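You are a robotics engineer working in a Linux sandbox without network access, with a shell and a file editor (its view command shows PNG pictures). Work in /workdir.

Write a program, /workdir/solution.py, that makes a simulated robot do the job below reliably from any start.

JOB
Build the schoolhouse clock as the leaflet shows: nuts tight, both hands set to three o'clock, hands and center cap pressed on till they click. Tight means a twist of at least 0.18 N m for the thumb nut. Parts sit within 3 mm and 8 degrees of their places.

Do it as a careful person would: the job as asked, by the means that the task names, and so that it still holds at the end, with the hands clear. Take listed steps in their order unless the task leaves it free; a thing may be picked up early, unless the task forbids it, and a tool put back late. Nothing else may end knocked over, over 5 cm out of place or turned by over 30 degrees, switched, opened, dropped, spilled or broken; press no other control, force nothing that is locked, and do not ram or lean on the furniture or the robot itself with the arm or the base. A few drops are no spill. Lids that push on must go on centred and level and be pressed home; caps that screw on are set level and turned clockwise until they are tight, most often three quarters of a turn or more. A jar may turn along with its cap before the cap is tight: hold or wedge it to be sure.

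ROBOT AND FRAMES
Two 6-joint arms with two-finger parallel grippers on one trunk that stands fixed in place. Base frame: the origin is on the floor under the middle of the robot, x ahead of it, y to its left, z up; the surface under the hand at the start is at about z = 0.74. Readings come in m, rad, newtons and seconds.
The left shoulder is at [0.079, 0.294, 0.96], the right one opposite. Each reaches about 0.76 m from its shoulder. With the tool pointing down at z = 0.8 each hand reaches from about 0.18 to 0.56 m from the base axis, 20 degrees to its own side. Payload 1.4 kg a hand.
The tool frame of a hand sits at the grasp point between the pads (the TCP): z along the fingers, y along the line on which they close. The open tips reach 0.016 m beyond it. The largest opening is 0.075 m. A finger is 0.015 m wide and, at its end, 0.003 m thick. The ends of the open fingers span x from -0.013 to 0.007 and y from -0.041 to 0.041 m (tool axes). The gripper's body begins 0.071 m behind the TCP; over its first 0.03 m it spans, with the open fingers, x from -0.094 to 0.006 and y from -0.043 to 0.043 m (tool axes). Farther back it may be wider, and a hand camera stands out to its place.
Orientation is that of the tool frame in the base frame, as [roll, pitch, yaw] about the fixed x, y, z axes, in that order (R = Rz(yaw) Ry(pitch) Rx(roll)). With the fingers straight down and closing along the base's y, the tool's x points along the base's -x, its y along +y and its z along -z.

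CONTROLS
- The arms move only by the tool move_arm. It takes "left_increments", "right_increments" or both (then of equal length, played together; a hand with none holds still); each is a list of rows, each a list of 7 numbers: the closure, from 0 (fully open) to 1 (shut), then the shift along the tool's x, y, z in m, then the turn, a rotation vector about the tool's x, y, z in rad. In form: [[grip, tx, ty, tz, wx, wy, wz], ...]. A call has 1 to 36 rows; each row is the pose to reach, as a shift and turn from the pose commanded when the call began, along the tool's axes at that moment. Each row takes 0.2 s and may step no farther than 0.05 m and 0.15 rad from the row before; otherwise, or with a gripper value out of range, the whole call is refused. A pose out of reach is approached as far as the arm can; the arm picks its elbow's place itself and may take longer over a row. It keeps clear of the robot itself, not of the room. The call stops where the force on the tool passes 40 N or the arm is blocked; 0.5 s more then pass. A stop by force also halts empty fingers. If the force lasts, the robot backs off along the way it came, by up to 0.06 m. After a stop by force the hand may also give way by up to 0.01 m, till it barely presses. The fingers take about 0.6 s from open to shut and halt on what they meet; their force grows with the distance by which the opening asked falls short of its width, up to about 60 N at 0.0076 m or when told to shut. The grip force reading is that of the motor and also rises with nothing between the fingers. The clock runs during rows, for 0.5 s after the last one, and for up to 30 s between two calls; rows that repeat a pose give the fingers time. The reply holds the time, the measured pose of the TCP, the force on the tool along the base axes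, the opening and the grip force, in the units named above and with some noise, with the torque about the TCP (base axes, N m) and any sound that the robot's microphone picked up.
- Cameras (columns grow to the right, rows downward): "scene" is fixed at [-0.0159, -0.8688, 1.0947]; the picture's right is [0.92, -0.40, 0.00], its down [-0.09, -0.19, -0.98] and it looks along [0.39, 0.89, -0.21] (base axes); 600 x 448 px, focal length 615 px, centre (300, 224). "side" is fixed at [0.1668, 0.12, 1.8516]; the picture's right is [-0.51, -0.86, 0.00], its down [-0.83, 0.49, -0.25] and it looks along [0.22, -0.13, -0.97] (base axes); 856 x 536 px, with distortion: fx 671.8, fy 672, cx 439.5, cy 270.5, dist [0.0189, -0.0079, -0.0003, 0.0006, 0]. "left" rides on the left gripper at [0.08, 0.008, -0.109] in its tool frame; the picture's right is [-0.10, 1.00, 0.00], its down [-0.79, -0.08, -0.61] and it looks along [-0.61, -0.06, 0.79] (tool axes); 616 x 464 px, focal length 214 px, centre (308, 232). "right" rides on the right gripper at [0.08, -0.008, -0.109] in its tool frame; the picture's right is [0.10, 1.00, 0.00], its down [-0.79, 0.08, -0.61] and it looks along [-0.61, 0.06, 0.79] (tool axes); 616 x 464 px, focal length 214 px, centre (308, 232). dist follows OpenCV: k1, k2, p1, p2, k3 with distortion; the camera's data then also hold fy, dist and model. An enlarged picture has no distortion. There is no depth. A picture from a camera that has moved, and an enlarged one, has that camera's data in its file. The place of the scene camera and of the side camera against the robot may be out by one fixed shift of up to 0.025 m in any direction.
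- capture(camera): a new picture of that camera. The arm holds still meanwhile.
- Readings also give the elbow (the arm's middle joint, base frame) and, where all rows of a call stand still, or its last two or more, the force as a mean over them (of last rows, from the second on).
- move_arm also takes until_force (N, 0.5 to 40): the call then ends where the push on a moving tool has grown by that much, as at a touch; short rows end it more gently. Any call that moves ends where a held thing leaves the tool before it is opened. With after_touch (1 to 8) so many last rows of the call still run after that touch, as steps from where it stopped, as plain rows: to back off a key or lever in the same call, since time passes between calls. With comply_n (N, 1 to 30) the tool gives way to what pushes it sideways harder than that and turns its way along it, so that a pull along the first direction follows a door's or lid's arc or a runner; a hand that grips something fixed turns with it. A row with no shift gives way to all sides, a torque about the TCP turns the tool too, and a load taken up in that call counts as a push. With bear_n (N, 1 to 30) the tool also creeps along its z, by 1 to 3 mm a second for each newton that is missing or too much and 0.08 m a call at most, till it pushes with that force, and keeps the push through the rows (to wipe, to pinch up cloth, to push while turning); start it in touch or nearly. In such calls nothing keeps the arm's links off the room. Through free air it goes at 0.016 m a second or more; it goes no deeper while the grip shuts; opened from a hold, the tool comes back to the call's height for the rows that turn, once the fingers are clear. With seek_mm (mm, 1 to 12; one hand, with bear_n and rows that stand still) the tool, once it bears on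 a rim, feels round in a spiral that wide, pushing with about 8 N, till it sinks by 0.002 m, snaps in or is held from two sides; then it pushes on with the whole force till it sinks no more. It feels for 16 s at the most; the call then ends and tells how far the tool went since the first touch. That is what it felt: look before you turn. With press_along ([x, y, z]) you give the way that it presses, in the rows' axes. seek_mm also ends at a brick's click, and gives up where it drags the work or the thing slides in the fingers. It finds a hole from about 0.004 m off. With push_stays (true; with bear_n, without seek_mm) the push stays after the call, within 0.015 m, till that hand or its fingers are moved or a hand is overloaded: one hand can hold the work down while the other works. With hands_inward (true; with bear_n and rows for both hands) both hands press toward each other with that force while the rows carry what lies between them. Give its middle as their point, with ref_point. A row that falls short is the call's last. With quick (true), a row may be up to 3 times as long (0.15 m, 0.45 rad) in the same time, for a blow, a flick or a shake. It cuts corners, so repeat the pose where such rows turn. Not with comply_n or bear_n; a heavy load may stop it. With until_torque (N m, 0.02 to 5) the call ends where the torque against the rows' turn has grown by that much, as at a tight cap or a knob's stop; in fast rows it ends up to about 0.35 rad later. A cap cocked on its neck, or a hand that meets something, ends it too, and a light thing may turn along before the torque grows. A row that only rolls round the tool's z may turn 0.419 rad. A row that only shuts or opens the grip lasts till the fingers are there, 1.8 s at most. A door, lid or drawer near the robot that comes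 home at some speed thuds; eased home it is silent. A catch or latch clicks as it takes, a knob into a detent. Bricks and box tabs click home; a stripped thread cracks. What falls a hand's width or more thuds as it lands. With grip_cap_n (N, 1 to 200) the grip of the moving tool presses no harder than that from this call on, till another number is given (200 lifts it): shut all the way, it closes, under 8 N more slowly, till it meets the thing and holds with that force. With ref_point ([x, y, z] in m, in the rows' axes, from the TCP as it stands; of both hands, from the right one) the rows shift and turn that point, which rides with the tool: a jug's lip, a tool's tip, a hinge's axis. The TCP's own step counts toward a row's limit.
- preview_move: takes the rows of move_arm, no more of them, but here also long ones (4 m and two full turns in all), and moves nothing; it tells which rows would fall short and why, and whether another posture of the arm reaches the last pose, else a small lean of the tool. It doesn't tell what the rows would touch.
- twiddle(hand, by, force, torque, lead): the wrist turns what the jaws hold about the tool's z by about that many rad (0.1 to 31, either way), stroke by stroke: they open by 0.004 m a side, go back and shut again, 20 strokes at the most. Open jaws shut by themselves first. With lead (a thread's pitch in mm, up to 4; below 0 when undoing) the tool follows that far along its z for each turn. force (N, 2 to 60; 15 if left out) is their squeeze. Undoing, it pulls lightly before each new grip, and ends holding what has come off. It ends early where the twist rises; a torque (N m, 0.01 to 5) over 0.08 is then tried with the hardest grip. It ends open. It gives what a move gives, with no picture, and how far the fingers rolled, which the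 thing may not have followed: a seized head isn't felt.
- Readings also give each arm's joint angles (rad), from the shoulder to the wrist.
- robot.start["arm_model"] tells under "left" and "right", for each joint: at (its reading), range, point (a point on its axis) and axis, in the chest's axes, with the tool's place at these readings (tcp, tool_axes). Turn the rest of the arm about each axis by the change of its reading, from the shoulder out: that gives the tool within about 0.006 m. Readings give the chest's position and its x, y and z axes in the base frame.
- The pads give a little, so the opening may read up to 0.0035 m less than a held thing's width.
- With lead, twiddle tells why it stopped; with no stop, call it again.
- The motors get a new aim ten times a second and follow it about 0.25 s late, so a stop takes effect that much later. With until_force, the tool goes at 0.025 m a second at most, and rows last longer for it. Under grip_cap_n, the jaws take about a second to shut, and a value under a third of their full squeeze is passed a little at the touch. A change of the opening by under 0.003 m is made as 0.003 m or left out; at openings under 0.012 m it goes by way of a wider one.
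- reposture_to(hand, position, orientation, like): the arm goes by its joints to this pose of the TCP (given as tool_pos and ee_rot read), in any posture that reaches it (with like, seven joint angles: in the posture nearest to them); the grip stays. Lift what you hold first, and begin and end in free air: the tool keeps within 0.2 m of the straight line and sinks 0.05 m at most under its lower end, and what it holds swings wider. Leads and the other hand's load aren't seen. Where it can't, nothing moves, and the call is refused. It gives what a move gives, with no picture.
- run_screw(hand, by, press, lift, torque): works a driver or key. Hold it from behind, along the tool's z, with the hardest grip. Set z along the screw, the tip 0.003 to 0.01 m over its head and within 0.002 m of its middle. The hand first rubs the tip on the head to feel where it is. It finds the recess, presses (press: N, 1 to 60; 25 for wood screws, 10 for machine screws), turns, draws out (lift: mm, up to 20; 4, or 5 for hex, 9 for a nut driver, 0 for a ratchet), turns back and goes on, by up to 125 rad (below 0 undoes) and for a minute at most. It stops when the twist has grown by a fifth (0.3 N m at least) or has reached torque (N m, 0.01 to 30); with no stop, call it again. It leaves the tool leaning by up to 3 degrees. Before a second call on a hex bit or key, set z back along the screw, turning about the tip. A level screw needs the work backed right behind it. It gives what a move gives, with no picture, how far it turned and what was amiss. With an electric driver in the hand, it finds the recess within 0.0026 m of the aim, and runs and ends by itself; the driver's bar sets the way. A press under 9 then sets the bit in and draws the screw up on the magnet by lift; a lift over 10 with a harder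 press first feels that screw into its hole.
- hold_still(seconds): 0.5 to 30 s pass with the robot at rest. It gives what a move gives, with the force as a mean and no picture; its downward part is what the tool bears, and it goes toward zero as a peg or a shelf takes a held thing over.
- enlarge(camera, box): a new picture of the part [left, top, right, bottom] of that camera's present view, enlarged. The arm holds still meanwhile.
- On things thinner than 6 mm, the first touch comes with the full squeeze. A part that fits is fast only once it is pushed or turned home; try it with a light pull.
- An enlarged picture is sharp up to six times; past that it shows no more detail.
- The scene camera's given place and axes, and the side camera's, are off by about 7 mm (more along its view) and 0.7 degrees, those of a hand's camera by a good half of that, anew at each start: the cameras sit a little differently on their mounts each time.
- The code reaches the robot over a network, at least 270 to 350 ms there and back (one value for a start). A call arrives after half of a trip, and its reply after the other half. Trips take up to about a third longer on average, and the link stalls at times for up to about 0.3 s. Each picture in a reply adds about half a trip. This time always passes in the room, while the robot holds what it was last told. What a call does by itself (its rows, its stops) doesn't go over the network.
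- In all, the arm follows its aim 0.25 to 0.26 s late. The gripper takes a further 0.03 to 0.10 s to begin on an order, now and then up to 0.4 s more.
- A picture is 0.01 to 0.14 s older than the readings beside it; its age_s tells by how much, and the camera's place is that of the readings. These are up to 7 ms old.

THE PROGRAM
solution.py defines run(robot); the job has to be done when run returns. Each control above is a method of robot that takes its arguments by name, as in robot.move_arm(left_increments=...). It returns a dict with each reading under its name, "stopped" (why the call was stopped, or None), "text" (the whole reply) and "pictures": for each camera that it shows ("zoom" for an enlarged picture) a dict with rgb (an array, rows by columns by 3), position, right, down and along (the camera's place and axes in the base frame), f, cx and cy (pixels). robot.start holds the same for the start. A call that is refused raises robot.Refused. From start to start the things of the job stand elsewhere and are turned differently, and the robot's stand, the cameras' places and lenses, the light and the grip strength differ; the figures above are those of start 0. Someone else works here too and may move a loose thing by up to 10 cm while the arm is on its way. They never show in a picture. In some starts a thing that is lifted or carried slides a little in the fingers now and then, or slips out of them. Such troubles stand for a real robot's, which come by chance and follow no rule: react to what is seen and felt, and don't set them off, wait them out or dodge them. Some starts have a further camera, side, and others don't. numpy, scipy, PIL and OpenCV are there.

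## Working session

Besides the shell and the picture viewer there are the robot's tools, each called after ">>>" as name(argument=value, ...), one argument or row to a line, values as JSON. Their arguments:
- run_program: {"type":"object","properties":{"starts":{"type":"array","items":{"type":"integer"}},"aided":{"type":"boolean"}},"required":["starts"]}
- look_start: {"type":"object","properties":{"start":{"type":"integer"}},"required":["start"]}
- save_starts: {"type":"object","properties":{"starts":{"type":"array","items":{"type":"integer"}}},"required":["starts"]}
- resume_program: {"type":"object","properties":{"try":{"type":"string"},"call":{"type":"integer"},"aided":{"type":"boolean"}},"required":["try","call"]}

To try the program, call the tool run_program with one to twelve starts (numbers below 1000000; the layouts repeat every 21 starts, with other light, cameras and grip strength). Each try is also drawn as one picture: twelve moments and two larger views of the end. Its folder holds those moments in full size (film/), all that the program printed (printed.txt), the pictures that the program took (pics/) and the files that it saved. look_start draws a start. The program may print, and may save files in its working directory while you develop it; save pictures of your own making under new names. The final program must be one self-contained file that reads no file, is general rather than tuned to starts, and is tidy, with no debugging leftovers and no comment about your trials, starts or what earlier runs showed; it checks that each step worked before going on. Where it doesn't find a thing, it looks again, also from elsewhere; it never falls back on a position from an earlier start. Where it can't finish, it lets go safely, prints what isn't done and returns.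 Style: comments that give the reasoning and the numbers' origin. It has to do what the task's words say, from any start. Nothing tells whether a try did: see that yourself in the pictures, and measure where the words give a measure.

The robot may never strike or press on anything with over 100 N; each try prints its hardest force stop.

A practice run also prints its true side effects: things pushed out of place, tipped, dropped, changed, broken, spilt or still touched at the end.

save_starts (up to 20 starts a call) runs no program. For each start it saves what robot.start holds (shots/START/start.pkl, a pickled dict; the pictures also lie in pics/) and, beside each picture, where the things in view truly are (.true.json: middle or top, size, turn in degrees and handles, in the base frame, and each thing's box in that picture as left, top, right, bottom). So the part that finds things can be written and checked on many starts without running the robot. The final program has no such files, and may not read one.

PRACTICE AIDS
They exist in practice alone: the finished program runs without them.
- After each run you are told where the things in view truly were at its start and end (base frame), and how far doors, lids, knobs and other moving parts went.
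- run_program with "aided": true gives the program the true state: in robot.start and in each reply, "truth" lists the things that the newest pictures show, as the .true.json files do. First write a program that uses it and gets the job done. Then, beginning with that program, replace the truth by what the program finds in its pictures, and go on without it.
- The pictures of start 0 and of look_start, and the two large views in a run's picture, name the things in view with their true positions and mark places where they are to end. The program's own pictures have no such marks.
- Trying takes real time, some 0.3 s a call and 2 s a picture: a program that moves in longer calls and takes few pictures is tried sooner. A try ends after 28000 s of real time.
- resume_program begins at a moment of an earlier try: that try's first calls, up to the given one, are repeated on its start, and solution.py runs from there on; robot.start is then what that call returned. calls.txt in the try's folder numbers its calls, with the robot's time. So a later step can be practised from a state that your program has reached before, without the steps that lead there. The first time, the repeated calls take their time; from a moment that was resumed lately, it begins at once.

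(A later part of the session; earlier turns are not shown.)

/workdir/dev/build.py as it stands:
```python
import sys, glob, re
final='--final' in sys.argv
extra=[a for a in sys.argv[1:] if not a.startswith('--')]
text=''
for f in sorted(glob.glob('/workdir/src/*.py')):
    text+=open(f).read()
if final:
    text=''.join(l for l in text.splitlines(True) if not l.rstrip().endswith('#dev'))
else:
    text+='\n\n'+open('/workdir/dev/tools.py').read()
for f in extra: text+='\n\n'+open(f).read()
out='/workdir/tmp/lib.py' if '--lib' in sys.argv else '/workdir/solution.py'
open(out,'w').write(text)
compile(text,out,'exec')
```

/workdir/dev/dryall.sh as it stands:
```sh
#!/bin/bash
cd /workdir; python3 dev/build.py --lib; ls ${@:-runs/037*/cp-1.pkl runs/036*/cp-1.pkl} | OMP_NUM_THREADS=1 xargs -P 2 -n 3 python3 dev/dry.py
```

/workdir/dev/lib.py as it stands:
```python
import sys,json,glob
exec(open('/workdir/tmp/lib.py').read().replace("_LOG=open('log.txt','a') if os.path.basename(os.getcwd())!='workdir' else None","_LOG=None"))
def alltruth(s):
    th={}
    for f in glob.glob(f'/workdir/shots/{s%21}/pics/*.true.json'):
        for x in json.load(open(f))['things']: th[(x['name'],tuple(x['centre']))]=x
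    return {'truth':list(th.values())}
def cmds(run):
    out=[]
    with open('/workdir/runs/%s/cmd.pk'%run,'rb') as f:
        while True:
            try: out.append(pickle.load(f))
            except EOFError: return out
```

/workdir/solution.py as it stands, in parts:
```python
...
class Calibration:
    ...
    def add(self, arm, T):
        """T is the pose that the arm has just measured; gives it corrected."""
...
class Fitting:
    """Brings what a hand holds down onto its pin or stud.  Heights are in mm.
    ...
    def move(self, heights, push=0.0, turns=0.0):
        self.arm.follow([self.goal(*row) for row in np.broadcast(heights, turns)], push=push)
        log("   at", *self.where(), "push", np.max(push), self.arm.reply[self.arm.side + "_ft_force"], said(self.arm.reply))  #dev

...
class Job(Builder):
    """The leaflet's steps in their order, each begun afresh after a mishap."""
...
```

>>> run_program(
  starts=[72,3,4,10,20,30,5,7],
)

```text
start 72: the program ran to its end; ended at 115 s after 73 calls; force stops 0; side effects: none; picture: runs/042_start72/film.png
truly, at the start (base frame, m): clock back middle [0.353, 0.117, 0.77], turned 86.0 degrees; minute gear middle [0.475, -0.014, 0.763], turned -121.0 degrees; double gear middle [0.581, 0.095, 0.747], turned 78.0 degrees; hour gear middle [0.378, -0.125, 0.755], turned -176.0 degrees; clock dial middle [0.501, 0.335, 0.746], turned -74.0 degrees; thumb nut middle [0.477, -0.092, 0.745], turned -38.0 degrees; thumb nut middle [0.513, 0.068, 0.745], turned -1.0 degrees; thumb nut middle [0.297, -0.065, 0.745], turned 179.0 degrees; short hour hand middle [0.389, -0.026, 0.744], turned 90.0 degrees; long minute hand middle [0.3, 0.367, 0.744], turned 114.0 degrees; center cap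 middle [0.647, -0.156, 0.745], turned 45.0 degrees; top bar middle [0.3, -0.5, 0.748], turned -90.0 degrees; red bead middle [0.315, -0.348, 0.748], turned -90.0 degrees; middle beam middle [0.365, -0.5, 0.746], turned -90.0 degrees; green bead middle [0.381, -0.348, 0.748], turned -90.0 degrees; yellow bead middle [0.315, -0.282, 0.748], turned -90.0 degrees
truly, at the end (base frame, m): clock back middle [0.353, 0.117, 0.77], turned 86.0 degrees; minute gear middle [0.475, -0.014, 0.763], turned -121.0 degrees; double gear middle [0.581, 0.095, 0.747], turned 78.0 degrees; hour gear middle [0.378, -0.125, 0.755], turned -176.0 degrees; clock dial middle [0.501, 0.335, 0.746], turned -74.0 degrees; thumb nut middle [0.477, -0.092, 0.745], turned -38.0 degrees; thumb nut middle [0.513, 0.068, 0.745], turned -1.0 degrees; thumb nut middle [0.297, -0.065, 0.745], turned 179.0 degrees; short hour hand middle [0.389, -0.026, 0.744], turned 90.0 degrees; long minute hand middle [0.3, 0.367, 0.744], turned 114.0 degrees; center cap middle [0.647, -0.156, 0.745], turned 45.0 degrees; blue bead middle [0.315, -0.216, 0.748], turned -90.0 degrees; yellow bead middle [0.315, -0.282, 0.748], turned -90.0 degrees; red bead middle [0.315, -0.348, 0.748], turned -90.0 degrees; yellow bead middle [0.381, -0.216, 0.748], turned -90.0 degrees; blue bead middle [0.381, -0.282, 0.748], turned -90.0 degrees

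start 3: the program ran to its end; ended at 97 s after 70 calls; force stops 0; side effects: none; picture: runs/042_start3/film.png
truly, at the start (base frame, m): clock back middle [0.445, 0.134, 0.77], turned 0.0 degrees; minute gear middle [0.61, 0.045, 0.763], turned -128.0 degrees; double gear middle [0.557, -0.025, 0.747], turned 71.0 degrees; hour gear middle [0.537, -0.128, 0.755], turned -82.0 degrees; clock dial middle [0.591, 0.338, 0.746], turned -98.0 degrees; thumb nut middle [0.579, 0.106, 0.745], turned -43.0 degrees; thumb nut middle [0.453, -0.031, 0.745], turned -159.0 degrees; thumb nut middle [0.432, -0.105, 0.745], turned 120.0 degrees; short hour hand middle [0.665, -0.118, 0.744], turned -131.0 degrees; long minute hand middle [0.376, 0.344, 0.744], turned -29.0 degrees; center cap middle [0.582, 0.21, 0.745], turned 62.0 degrees; top bar middle [0.4, -0.5, 0.748], turned -90.0 degrees; red bead middle [0.415, -0.348, 0.748], turned -90.0 degrees; yellow bead middle [0.415, -0.282, 0.748], turned -90.0 degrees; middle beam middle [0.465, -0.5, 0.746], turned -90.0 degrees; green bead middle [0.481, -0.348, 0.748], turned -90.0 degrees
truly, at the end (base frame, m): clock back middle [0.445, 0.134, 0.77], turned 0.0 degrees; minute gear middle [0.61, 0.045, 0.763], turned -128.0 degrees; double gear middle [0.557, -0.025, 0.747], turned 71.0 degrees; hour gear middle [0.537, -0.128, 0.755], turned -82.0 degrees; clock dial middle [0.591, 0.338, 0.746], turned -98.0 degrees; thumb nut middle [0.579, 0.106, 0.745], turned -43.0 degrees; thumb nut middle [0.453, -0.031, 0.745], turned -159.0 degrees; thumb nut middle [0.432, -0.105, 0.745], turned 120.0 degrees; short hour hand middle [0.665, -0.118, 0.744], turned -131.0 degrees; long minute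 hand middle [0.376, 0.344, 0.744], turned -29.0 degrees; center cap middle [0.582, 0.21, 0.745], turned 62.0 degrees; blue bead middle [0.415, -0.216, 0.748], turned -90.0 degrees; yellow bead middle [0.415, -0.282, 0.748], turned -90.0 degrees; red bead middle [0.415, -0.348, 0.748], turned -90.0 degrees; yellow bead middle [0.481, -0.216, 0.748], turned -90.0 degrees; blue bead middle [0.481, -0.282, 0.748], turned -90.0 degrees

start 4: the program ran to its end; ended at 107 s after 60 calls; force stops 0; side effects: none; picture: runs/042_start4/film.png
truly, at the start (base frame, m): clock back middle [0.424, 0.138, 0.77], turned 92.0 degrees; minute gear middle [0.523, 0.009, 0.763], turned -160.0 degrees; double gear middle [0.522, -0.063, 0.747], turned 160.0 degrees; hour gear middle [0.632, 0.161, 0.755], turned -81.0 degrees; clock dial middle [0.558, 0.333, 0.746], turned -88.0 degrees; thumb nut middle [0.378, -0.099, 0.745], turned 9.0 degrees; thumb nut middle [0.331, -0.001, 0.745], turned 10.0 degrees; thumb nut middle [0.386, 0.008, 0.745], turned 97.0 degrees; short hour hand middle [0.331, -0.184, 0.744], turned 157.0 degrees; long minute hand middle [0.388, 0.383, 0.744], turned -37.0 degrees; center cap middle [0.598, 0.076, 0.745], turned -136.0 degrees; blue bead middle [0.415, -0.216, 0.748], turned -90.0 degrees; yellow bead middle [0.481, -0.216, 0.748], turned -90.0 degrees; yellow bead middle [0.415, -0.282, 0.748], turned -90.0 degrees; blue bead middle [0.481, -0.282, 0.748], turned -90.0 degrees; red bead middle [0.547, -0.216, 0.748], turned -90.0 degrees
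truly, at the end (base frame, m): clock back middle [0.424, 0.138, 0.77], turned 92.0 degrees; minute gear middle [0.523, 0.009, 0.763], turned -160.0 degrees; double gear middle [0.522, -0.063, 0.747], turned 160.0 degrees; hour gear middle [0.632, 0.161, 0.755], turned -81.0 degrees; clock dial middle [0.558, 0.333, 0.746], turned -88.0 degrees; thumb nut middle [0.378, -0.099, 0.745], turned 9.0 degrees; thumb nut middle [0.331, -0.001, 0.745], turned 10.0 degrees; thumb nut middle [0.386, 0.008, 0.745], turned 97.0 degrees; short hour hand middle [0.331, -0.184, 0.744], turned 157.0 degrees; long minute hand middle [0.388, 0.383, 0.744], turned -37.0 degrees; center cap middle [0.598, 0.076, 0.745], turned -136.0 degrees; yellow bead middle [0.415, -0.282, 0.748], turned -90.0 degrees; blue bead middle [0.415, -0.216, 0.748], turned -90.0 degrees; red bead middle [0.415, -0.348, 0.748], turned -90.0 degrees; blue bead middle [0.481, -0.282, 0.748], turned -90.0 degrees; yellow bead middle [0.481, -0.216, 0.748], turned -90.0 degrees

start 10: the program ran to its end; ended at 107 s after 72 calls; force stops 0; side effects: none; picture: runs/042_start10/film.png
truly, at the start (base frame, m): clock back middle [0.401, 0.111, 0.77], turned 98.0 degrees; minute gear middle [0.608, -0.079, 0.763], turned 126.0 degrees; double gear middle [0.546, -0.052, 0.747], turned -68.0 degrees; hour gear middle [0.565, 0.123, 0.755], turned -109.0 degrees; clock dial middle [0.535, 0.329, 0.746], turned 1.0 degrees; thumb nut middle [0.306, -0.028, 0.745], turned 43.0 degrees; thumb nut middle [0.37, -0.036, 0.745], turned -17.0 degrees; thumb nut middle [0.345, -0.098, 0.745], turned -78.0 degrees; short hour hand middle [0.574, -0.191, 0.744], turned -104.0 degrees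; long minute hand middle [0.35, 0.309, 0.744], turned -108.0 degrees; center cap middle [0.287, -0.203, 0.745], turned -6.0 degrees; blue bead middle [0.365, -0.216, 0.748], turned -90.0 degrees; yellow bead middle [0.431, -0.216, 0.748], turned -90.0 degrees; yellow bead middle [0.365, -0.282, 0.748], turned -90.0 degrees; red bead middle [0.497, -0.216, 0.748], turned -90.0 degrees; blue bead middle [0.431, -0.282, 0.748], turned -90.0 degrees
truly, at the end (base frame, m): clock back middle [0.401, 0.111, 0.77], turned 98.0 degrees; minute gear middle [0.608, -0.079, 0.763], turned 126.0 degrees; double gear middle [0.546, -0.052, 0.747], turned -68.0 degrees; hour gear middle [0.565, 0.123, 0.755], turned -109.0 degrees; clock dial middle [0.535, 0.329, 0.746], turned 1.0 degrees; thumb nut middle [0.306, -0.028, 0.745], turned 43.0 degrees; thumb nut middle [0.37, -0.036, 0.745], turned -17.0 degrees; thumb nut middle [0.345, -0.098, 0.745], turned -78.0 degrees; short hour hand middle [0.574, -0.191, 0.744], turned -104.0 degrees; long minute hand middle [0.35, 0.309, 0.744], turned -108.0 degrees; center cap middle [0.287, -0.203, 0.745], turned -6.0 degrees; blue bead middle [0.365, -0.216, 0.748], turned -90.0 degrees; yellow bead middle [0.365, -0.282, 0.748], turned -90.0 degrees; red bead middle [0.365, -0.348, 0.748], turned -90.0 degrees; yellow bead middle [0.431, -0.216, 0.748], turned -90.0 degrees; blue bead middle [0.431, -0.282, 0.748], turned -90.0 degrees

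start 20: the program ran to its end; ended at 145 s after 117 calls; force stops 0; side effects: none; picture: runs/042_start20/film.png
truly, at the start (base frame, m): clock back middle [0.442, 0.126, 0.77], turned -98.0 degrees; minute gear middle [0.272, 0.136, 0.763], turned 65.0 degrees; double gear middle [0.622, -0.259, 0.747], turned -163.0 degrees; hour gear middle [0.305, -0.022, 0.755], turned -166.0 degrees; clock dial middle [0.502, 0.333, 0.746], turned -96.0 degrees; thumb nut middle [0.489, -0.034, 0.745], turned 86.0 degrees; thumb nut middle [0.28, -0.111, 0.745], turned -160.0 degrees; thumb nut middle [0.285, 0.186, 0.745], turned -51.0 degrees; short hour hand middle [0.425, -0.125, 0.744], turned 92.0 degrees; long minute hand middle [0.314, 0.348, 0.744], turned 137.0 degrees; center cap middle [0.557, -0.003, 0.745], turned -158.0 degrees; blue bead middle [0.365, -0.216, 0.748], turned -90.0 degrees; yellow bead middle [0.431, -0.216, 0.748], turned -90.0 degrees; yellow bead middle [0.365, -0.282, 0.748], turned -90.0 degrees; blue bead middle [0.431, -0.282, 0.748], turned -90.0 degrees; red bead middle [0.497, -0.216, 0.748], turned -90.0 degrees
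truly, at the end (base frame, m): clock back middle [0.442, 0.126, 0.77], turned -98.0 degrees; minute gear middle [0.272, 0.136, 0.763], turned 65.0 degrees; double gear middle [0.622, -0.259, 0.747], turned -163.0 degrees; hour gear middle [0.305, -0.022, 0.755], turned -166.0 degrees; clock dial middle [0.502, 0.333, 0.746], turned -96.0 degrees; thumb nut middle [0.489, -0.034, 0.745], turned 86.0 degrees; thumb nut middle [0.28, -0.111, 0.745], turned -160.0 degrees; thumb nut middle [0.285, 0.186, 0.745], turned -51.0 degrees; short hour hand middle [0.425, -0.125, 0.744], turned 92.0 degrees; long minute hand middle [0.314, 0.348, 0.744], turned 137.0 degrees; center cap middle [0.557, -0.003, 0.745], turned -158.0 degrees; blue bead middle [0.365, -0.216, 0.748], turned -90.0 degrees; yellow bead middle [0.365, -0.282, 0.748], turned -90.0 degrees; red bead middle [0.365, -0.348, 0.748], turned -90.0 degrees; yellow bead middle [0.431, -0.216, 0.748], turned -90.0 degrees; blue bead middle [0.431, -0.282, 0.748], turned -90.0 degrees

start 30: the program ran to its end; ended at 115 s after 65 calls; force stops 0; side effects: none; picture: runs/042_start30/film.png
truly, at the start (base frame, m): clock back middle [0.353, 0.117, 0.77], turned 86.0 degrees; minute gear middle [0.475, -0.014, 0.763], turned -121.0 degrees; double gear middle [0.581, 0.095, 0.747], turned 78.0 degrees; hour gear middle [0.378, -0.125, 0.755], turned -176.0 degrees; clock dial middle [0.501, 0.335, 0.746], turned -74.0 degrees; thumb nut middle [0.477, -0.092, 0.745], turned -38.0 degrees; thumb nut middle [0.513, 0.068, 0.745], turned -1.0 degrees; thumb nut middle [0.297, -0.065, 0.745], turned 179.0 degrees; short hour hand middle [0.389, -0.026, 0.744], turned 90.0 degrees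; long minute hand middle [0.3, 0.367, 0.744], turned 114.0 degrees; center cap middle [0.647, -0.156, 0.745], turned 45.0 degrees; top bar middle [0.3, -0.5, 0.748], turned -90.0 degrees; red bead middle [0.315, -0.348, 0.748], turned -90.0 degrees; middle beam middle [0.365, -0.5, 0.746], turned -90.0 degrees; green bead middle [0.381, -0.348, 0.748], turned -90.0 degrees; yellow bead middle [0.315, -0.282, 0.748], turned -90.0 degrees
truly, at the end (base frame, m): clock back middle [0.353, 0.117, 0.77], turned 86.0 degrees; minute gear middle [0.475, -0.014, 0.763], turned -121.0 degrees; double gear middle [0.581, 0.095, 0.747], turned 78.0 degrees; hour gear middle [0.378, -0.125, 0.755], turned -176.0 degrees; clock dial middle [0.501, 0.335, 0.746], turned -74.0 degrees; thumb nut middle [0.477, -0.092, 0.745], turned -38.0 degrees; thumb nut middle [0.513, 0.068, 0.745], turned -1.0 degrees; thumb nut middle [0.297, -0.065, 0.745], turned 179.0 degrees; short hour hand middle [0.389, -0.026, 0.744], turned 90.0 degrees; long minute hand middle [0.3, 0.367, 0.744], turned 114.0 degrees; center cap middle [0.647, -0.156, 0.745], turned 45.0 degrees; blue bead middle [0.315, -0.216, 0.748], turned -90.0 degrees; yellow bead middle [0.315, -0.282, 0.748], turned -90.0 degrees; red bead middle [0.315, -0.348, 0.748], turned -90.0 degrees; yellow bead middle [0.381, -0.216, 0.748], turned -90.0 degrees; blue bead middle [0.381, -0.282, 0.748], turned -90.0 degrees

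start 5: the program ran to its end; ended at 97 s after 59 calls; force stops 0; side effects: none; picture: runs/042_start5/film.png
truly, at the start (base frame, m): clock back middle [0.496, -0.114, 0.77], turned -135.0 degrees; minute gear middle [0.345, -0.042, 0.763], turned 151.0 degrees; double gear middle [0.435, -0.241, 0.747], turned 24.0 degrees; hour gear middle [0.418, 0.053, 0.755], turned 48.0 degrees; clock dial middle [0.658, 0.007, 0.746], turned 137.0 degrees; thumb nut middle [0.453, -0.372, 0.745], turned 106.0 degrees; thumb nut middle [0.407, -0.023, 0.745], turned 130.0 degrees; thumb nut middle [0.536, -0.253, 0.745], turned -157.0 degrees; short hour hand middle [0.283, -0.091, 0.744], turned 15.0 degrees; long minute hand middle [0.493, 0.113, 0.744], turned -122.0 degrees; center cap middle [0.37, -0.32, 0.745], turned 28.0 degrees; yellow bead middle [0.223, -0.316, 0.748], turned -135.0 degrees; red bead middle [0.269, -0.363, 0.748], turned -135.0 degrees; blue bead middle [0.176, -0.269, 0.748], turned -135.0 degrees; blue bead middle [0.176, -0.363, 0.748], turned -135.0 degrees; red bead middle [0.223, -0.409, 0.748], turned -135.0 degrees
truly, at the end (base frame, m): clock back middle [0.496, -0.114, 0.77], turned -135.0 degrees; minute gear middle [0.345, -0.042, 0.763], turned 151.0 degrees; double gear middle [0.435, -0.241, 0.747], turned 24.0 degrees; hour gear middle [0.418, 0.053, 0.755], turned 48.0 degrees; clock dial middle [0.658, 0.007, 0.746], turned 137.0 degrees; thumb nut middle [0.453, -0.372, 0.745], turned 106.0 degrees; thumb nut middle [0.407, -0.023, 0.745], turned 130.0 degrees; thumb nut middle [0.536, -0.253, 0.745], turned -157.0 degrees; short hour hand middle [0.283, -0.091, 0.744], turned 15.0 degrees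; long minute hand middle [0.493, 0.113, 0.744], turned -122.0 degrees; center cap middle [0.37, -0.32, 0.745], turned 28.0 degrees; blue bead middle [0.176, -0.269, 0.748], turned -135.0 degrees; yellow bead middle [0.223, -0.316, 0.748], turned -135.0 degrees; red bead middle [0.269, -0.363, 0.748], turned -135.0 degrees; blue bead middle [0.176, -0.363, 0.748], turned -135.0 degrees; red bead middle [0.223, -0.409, 0.748], turned -135.0 degrees

start 7: the program ran to its end; ended at 101 s after 63 calls; force stops 0; side effects: none; picture: runs/042_start7/film.png
truly, at the start (base frame, m): clock back middle [0.561, -0.078, 0.77], turned 34.0 degrees; minute gear middle [0.385, 0.041, 0.763], turned 28.0 degrees; double gear middle [0.498, -0.396, 0.747], turned -150.0 degrees; hour gear middle [0.533, -0.261, 0.755], turned -154.0 degrees; clock dial middle [0.721, 0.076, 0.746], turned -140.0 degrees; thumb nut middle [0.358, -0.154, 0.745], turned 107.0 degrees; thumb nut middle [0.324, -0.077, 0.745], turned -169.0 degrees; thumb nut middle [0.467, -0.172, 0.745], turned -65.0 degrees; short hour hand middle [0.417, -0.21, 0.744], turned 46.0 degrees; long minute hand middle [0.578, 0.158, 0.744], turned -170.0 degrees; center cap middle [0.462, 0.086, 0.745], turned 29.0 degrees; blue bead middle [0.247, -0.199, 0.748], turned -135.0 degrees; yellow bead middle [0.293, -0.245, 0.748], turned -135.0 degrees; yellow bead middle [0.2, -0.245, 0.748], turned -135.0 degrees; blue bead middle [0.247, -0.292, 0.748], turned -135.0 degrees; red bead middle [0.34, -0.292, 0.748], turned -135.0 degrees
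truly, at the end (base frame, m): clock back middle [0.561, -0.078, 0.77], turned 34.0 degrees; minute gear middle [0.385, 0.041, 0.763], turned 28.0 degrees; double gear middle [0.498, -0.396, 0.747], turned -150.0 degrees; hour gear middle [0.533, -0.261, 0.755], turned -154.0 degrees; clock dial middle [0.721, 0.076, 0.746], turned -140.0 degrees; thumb nut middle [0.358, -0.154, 0.745], turned 107.0 degrees; thumb nut middle [0.324, -0.077, 0.745], turned -169.0 degrees; thumb nut middle [0.467, -0.172, 0.745], turned -65.0 degrees; short hour hand middle [0.417, -0.21, 0.744], turned 46.0 degrees; long minute hand middle [0.578, 0.158, 0.744], turned -170.0 degrees; center cap middle [0.462, 0.086, 0.745], turned 29.0 degrees; yellow bead middle [0.2, -0.245, 0.748], turned -135.0 degrees; blue bead middle [0.247, -0.199, 0.748], turned -135.0 degrees; blue bead middle [0.247, -0.292, 0.748], turned -135.0 degrees; red bead middle [0.153, -0.292, 0.748], turned -135.0 degrees; yellow bead middle [0.293, -0.245, 0.748], turned -135.0 degrees
```

```bash
cd /workdir && for d in runs/042_*; do echo "== $d $(cat $d/printed.txt | tr '\n' ' ')"; grep -E "flaws|TROUBLE|false" $d/log.txt | cut -c1-150; grep " go " $d/log.txt | awk '$4>1 || $5<0' | cut -c1-100; grep "posture room" $d/log.txt | awk '{gsub(/[\[\]]/," "); if ($4<10) print}'; grep -c -E "leant|meet" $d/play.txt; done
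```

```text
== runs/042_start10 
  32.8 flaws [ -0.02 -27.18   6.37  51.98  12.22 -15.6   45.91  21.8  160.49 -12.77] 0.89
  65.5 flaws [ 17.28 -16.12   0.83  14.2   -4.26  80.2   25.74  15.65 127.38  24.15] 0.848
  42.8 go right 5 -4.25 [366.67  95.99 909.44 -91.83 131.71   7.95]
  50.1 go right 3 0.269 [394.54  70.94 906.7   34.69 168.88  19.28]
  42.8 posture room  -29.35 -21.59  -5.81  11.45  33.68 
0
== runs/042_start20 
  33.6 flaws [  0.06 -28.74  -0.17 -26.39  19.66 -50.32  41.53   6.93 149.23  16.36] 0.679
  64.7 flaws [-10.24 -12.15  -7.78  14.39 -20.97   6.72  28.6   21.62 158.11  28.13] 0.742
  48.0 go right 3 -0.745 [432.77  72.92 904.78  38.78 165.81  22.58]
  44.1 posture room  -15.32  -5.23  11.43  32.99  56.27 
0
== runs/042_start3 
  32.8 flaws [ -0.08 -27.76  15.79  73.61 -17.76 -19.92  38.83  14.85 119.94  36.3 ] 0.864
  59.6 flaws [ 30.41 -32.64  10.8   -2.9  -21.82  64.11  36.08  33.94 126.44  31.32] 0.899
  42.8 posture room  -23.42 -14.04   2.56  24.68  47.26 
0
== runs/042_start30 
  32.6 flaws [  0.01 -11.81 -14.22  21.77   2.33 -34.1   31.07   6.5  165.78  14.32] 0.615
  76.2 flaws [ 17.48 -20.38   0.31 -13.44 -43.16 -41.84  27.34  29.33 159.6   59.61] 0.663
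  32.6 go left 3 0.824 [ 210.3   245.14 1000.     31.34  177.25    0.  ]
  44.0 go right 5 -5.91 [347.64 101.78 911.27 -75.12 146.16  11.35]
  68.0 go right 5 -2.49 [284.53  41.15 909.93 -93.35 104.99  11.53]
  39.5 posture room  -19.82 -19.82 -19.82 -19.82 -19.82 
  44.0 posture room  -36.2  -44.15 -30.1  -13.06   7.97 
  63.2 posture room  3.48 3.48 3.48 3.48 3.48 
0
== runs/042_start4 
  32.2 flaws [  0.07 -28.91   5.81  35.74  41.31  -3.29  45.2   12.15 152.71   9.67] 0.749
  74.9 flaws [ 54.1  -34.2    3.16 -98.61  -4.24 -47.02  47.07  15.97 149.24  92.07] 1.16
  42.3 go right 5 -7.8 [386.03 119.6  902.82 -86.98 124.82  10.87]
  67.3 go right 5 2 [347.87  84.19 909.93 -90.3  107.45  10.12]
  42.3 posture room  -35.07 -26.41 -10.04  12.33  34.36 
0
== runs/042_start5 
  32.0 flaws [ -0.   -32.66   3.06 -39.76   4.94  14.6   42.2   20.43 125.21  -0.07] 0.666
  64.5 flaws [-33.75 -14.62   5.8   72.15 -32.45  37.09  28.99  19.84  86.67   5.06] 1.01
0
== runs/042_start7 
  32.4 flaws [ -0.03 -33.28   4.28 -56.54  43.88   3.33  37.64  17.1  138.88  17.13] 0.9
  65.0 flaws [ -3.52 -26.59   3.26 -10.7  -35.6   32.94  28.18  15.87 126.     6.35] 0.883
0
== runs/042_start72 
  31.4 flaws [  0.   -10.13 -14.69  21.69   2.96 -34.08  31.02   3.76 166.04  24.29] 0.544
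  76.3 flaws [ 15.69 -18.58  -1.24  -7.58 -41.12 -41.93  27.93  21.15 156.83  48.2 ] 0.611
  31.4 go left 3 0.58 [ 210.3   245.14 1000.     31.34  177.25    0.  ]
  44.9 go right 5 -9.55 [347.12 100.89 911.27 -75.1  146.17  11.35]
  68.3 go right 5 -1.88 [283.85  39.32 909.93 -93.28 105.05  11.5 ]
  41.2 posture room  -5.08 -5.08 -5.08 -5.08 -5.08 
  44.9 posture room  -36.11 -44.19 -30.18 -13.21   7.8  
  63.6 posture room  3.86 3.86 3.86 3.86 3.86 
0
```

```bash
cd /workdir && grep -h flaws runs/037_start30/log.txt runs/042_start30/log.txt | cut -c1-150; sed -n '/38\.[0-9]/,/77\.[0-9]/p' runs/042_start30/log.txt | grep -E "posture|go " | cut -c1-120
```

```text
  32.1 flaws [  0.   -13.79 -12.85  21.87   2.07 -35.02  35.05   5.93 158.15  14.23] 0.647
  65.7 flaws [ 15.64 -24.94  10.01 -15.26 -43.61 -46.99  26.86  24.1  136.48  27.  ] 0.738
  32.6 flaws [  0.01 -11.81 -14.22  21.77   2.33 -34.1   31.07   6.5  165.78  14.32] 0.615
  76.2 flaws [ 17.48 -20.38   0.31 -13.44 -43.16 -41.84  27.34  29.33 159.6   59.61] 0.663
  32.6 posture 0.853 [373.47 116.82 738.3   -0.27   0.14  86.19]
  32.6 go left 3 0.824 [ 210.3   245.14 1000.     31.34  177.25    0.  ]
  82.8 go left 1 66.6 [418.06  80.47 960.    39.76 140.93 -12.3 ]
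  95.5 go left 1 70.3 [274.59 153.19 980.    48.29 156.12  -7.3 ]
 100.1 go left 1 62.7 [ 210.3   245.14 1000.     31.34  177.25    0.  ]
```

```bash
cd /workdir && grep -h TROUBLE runs/04[01]_*/log.txt | cut -c8-100 | sort | uniq -c; cat > dev/x23.py <<'EOF'
_START=int(os.path.basename(os.getcwd()).split('start')[-1]) if 'start' in os.path.basename(os.getcwd()) else 0
def _press(self):
    self.move([max(self.height, self.final)], 3)
Fitting.press=_press
def _nut(self):
    for p in self.parts:
        if p.name=='nut': p.done=True
Job.fit_nut=_nut
_init=Fitting.__init__; _seen=set()
def _init2(self,bench,arm,part,place,turn):
    if _START%2 and part.name.endswith('hand') and part.name not in _seen: turn=turn+(0.17 if _START%4==1 else -0.17)
    _seen.add(part.name); _init(self,bench,arm,part,place,turn)
Fitting.__init__=_init2
EOF
python3 dev/build.py dev/x23.py && dev/dryall.sh runs/042*/cp-1.pkl 2>&1 | tail -12 | cut -c1-200; python3 dev/build.py dev/x23.py; tail -5 solution.py
```

```text
      1 TROUBLE moved meanwhile: cap
      2 TROUBLE moved meanwhile: hour gear
      2 TROUBLE moved meanwhile: nut
      2 TROUBLE not found: minute gear
      1 TROUBLE the dial sits too high
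      2 TROUBLE the hour gear does not go down
      1 TROUBLE the minute gear does not go down
      1 TROUBLE the minute gear is not on the clock
      2 TROUBLE the nut is not where it was
      5 TROUBLE the right arm fell short
      1 TROUBLE the right arm was stopped: stopped in row 2 (left hand): the force on the tool passed
042_start10 st(0.35,0.10) c0.0 n0.35 f0.49 B:L0> mg:R6 dg:R4 hg:L4 D:L0 n:L0 gap35 TURN-45 n:R0 gap39 TURN135 n:L0 gap39 hh:R4> hh:L0 mh:L0 c:R0> c:L0 6s
042_start30 st(0.35,0.12) c0.1 n0.34 f0.51 B:L0> mg:L4 dg:L4 hg:R0 D:L0 n:R0 gap42 n:L0 gap39 n:R0> n:L0 gap38 hh:L0 mh:L0 c:R7> c:L0 6s
042_start20 st(0.41,0.09) c0.2 n0.40 f0.52 B:L0> mg:L0 dg:R6 hg:L0 D:L0 n:L0 gap28 TURN45 n:L0 gap43 n:R0 gap33 hh:R0 mh:L4> mh:L0 c:R6> c:L0 6s
042_start4 st(0.41,0.07) c0.7 n0.41 f0.51 n:L0> n:L0> B:L0> mg:L4 dg:R4 hg:L6 D:L0 
   !go-9 [5/42 room 11 need 19 ball [ -44.    0. -195.] at [502. 403. 993.] d 11 ends 10 24 wall [-0.72  0.45]]
   end[405.  72. 837.] n:L0 gap32 TURN59 n:R0 gap41 n:L0 gap38 hh:R0 mh:L4> mh:L0 c:L6> c:L0 7s
042_start3 st(0.40,0.10) c0.2 n0.39 f0.52 B:L0> mg:L6 dg:L6 hg:R4 D:L2 n:L0 gap43 n:R0 gap31 TURN90 n:L4> n:R0 gap39 hh:R7> hh:L0 mh:L0 c:L0 5s
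042_start5 D:Rdrag60 st(0.35,-0.10) c1.0 n0.35 f0.49 mg:R0> n:R0> n:R0> hh:R0> B:R0> mg:R0 dg:R0 hg:R0 D:R8> D:R0 n:R0 gap43 n:R2> n:L0 gap39 TURN-120 n:R0 gap38 hh:R0 mh:L0> mh:R0 c:R0 8s
042_start7 D:Ldrag60 st(0.36,-0.09) c0.5 n0.37 f0.49 n:R0> n:R0> B:R6> mg:R0 dg:R0 hg:R0 D:L8 n:R0 gap39 n:R2> n:L0 gap28 TURN-104 n:R0 gap39 hh:R0 mh:L4> mh:R0 c:L0 7s
042_start72 st(0.35,0.12) c0.1 n0.34 f0.51 B:L0> mg:L4 dg:L4 hg:R0 D:L0 n:R0 gap43 n:L0 gap39 TURN29 n:R0> n:L0 gap38 hh:L0 mh:L0 c:R7> c:L0 6s
_init=Fitting.__init__; _seen=set()
def _init2(self,bench,arm,part,place,turn):
    if _START%2 and part.name.endswith('hand') and part.name not in _seen: turn=turn+(0.17 if _START%4==1 else -0.17)
    _seen.add(part.name); _init(self,bench,arm,part,place,turn)
Fitting.__init__=_init2
```

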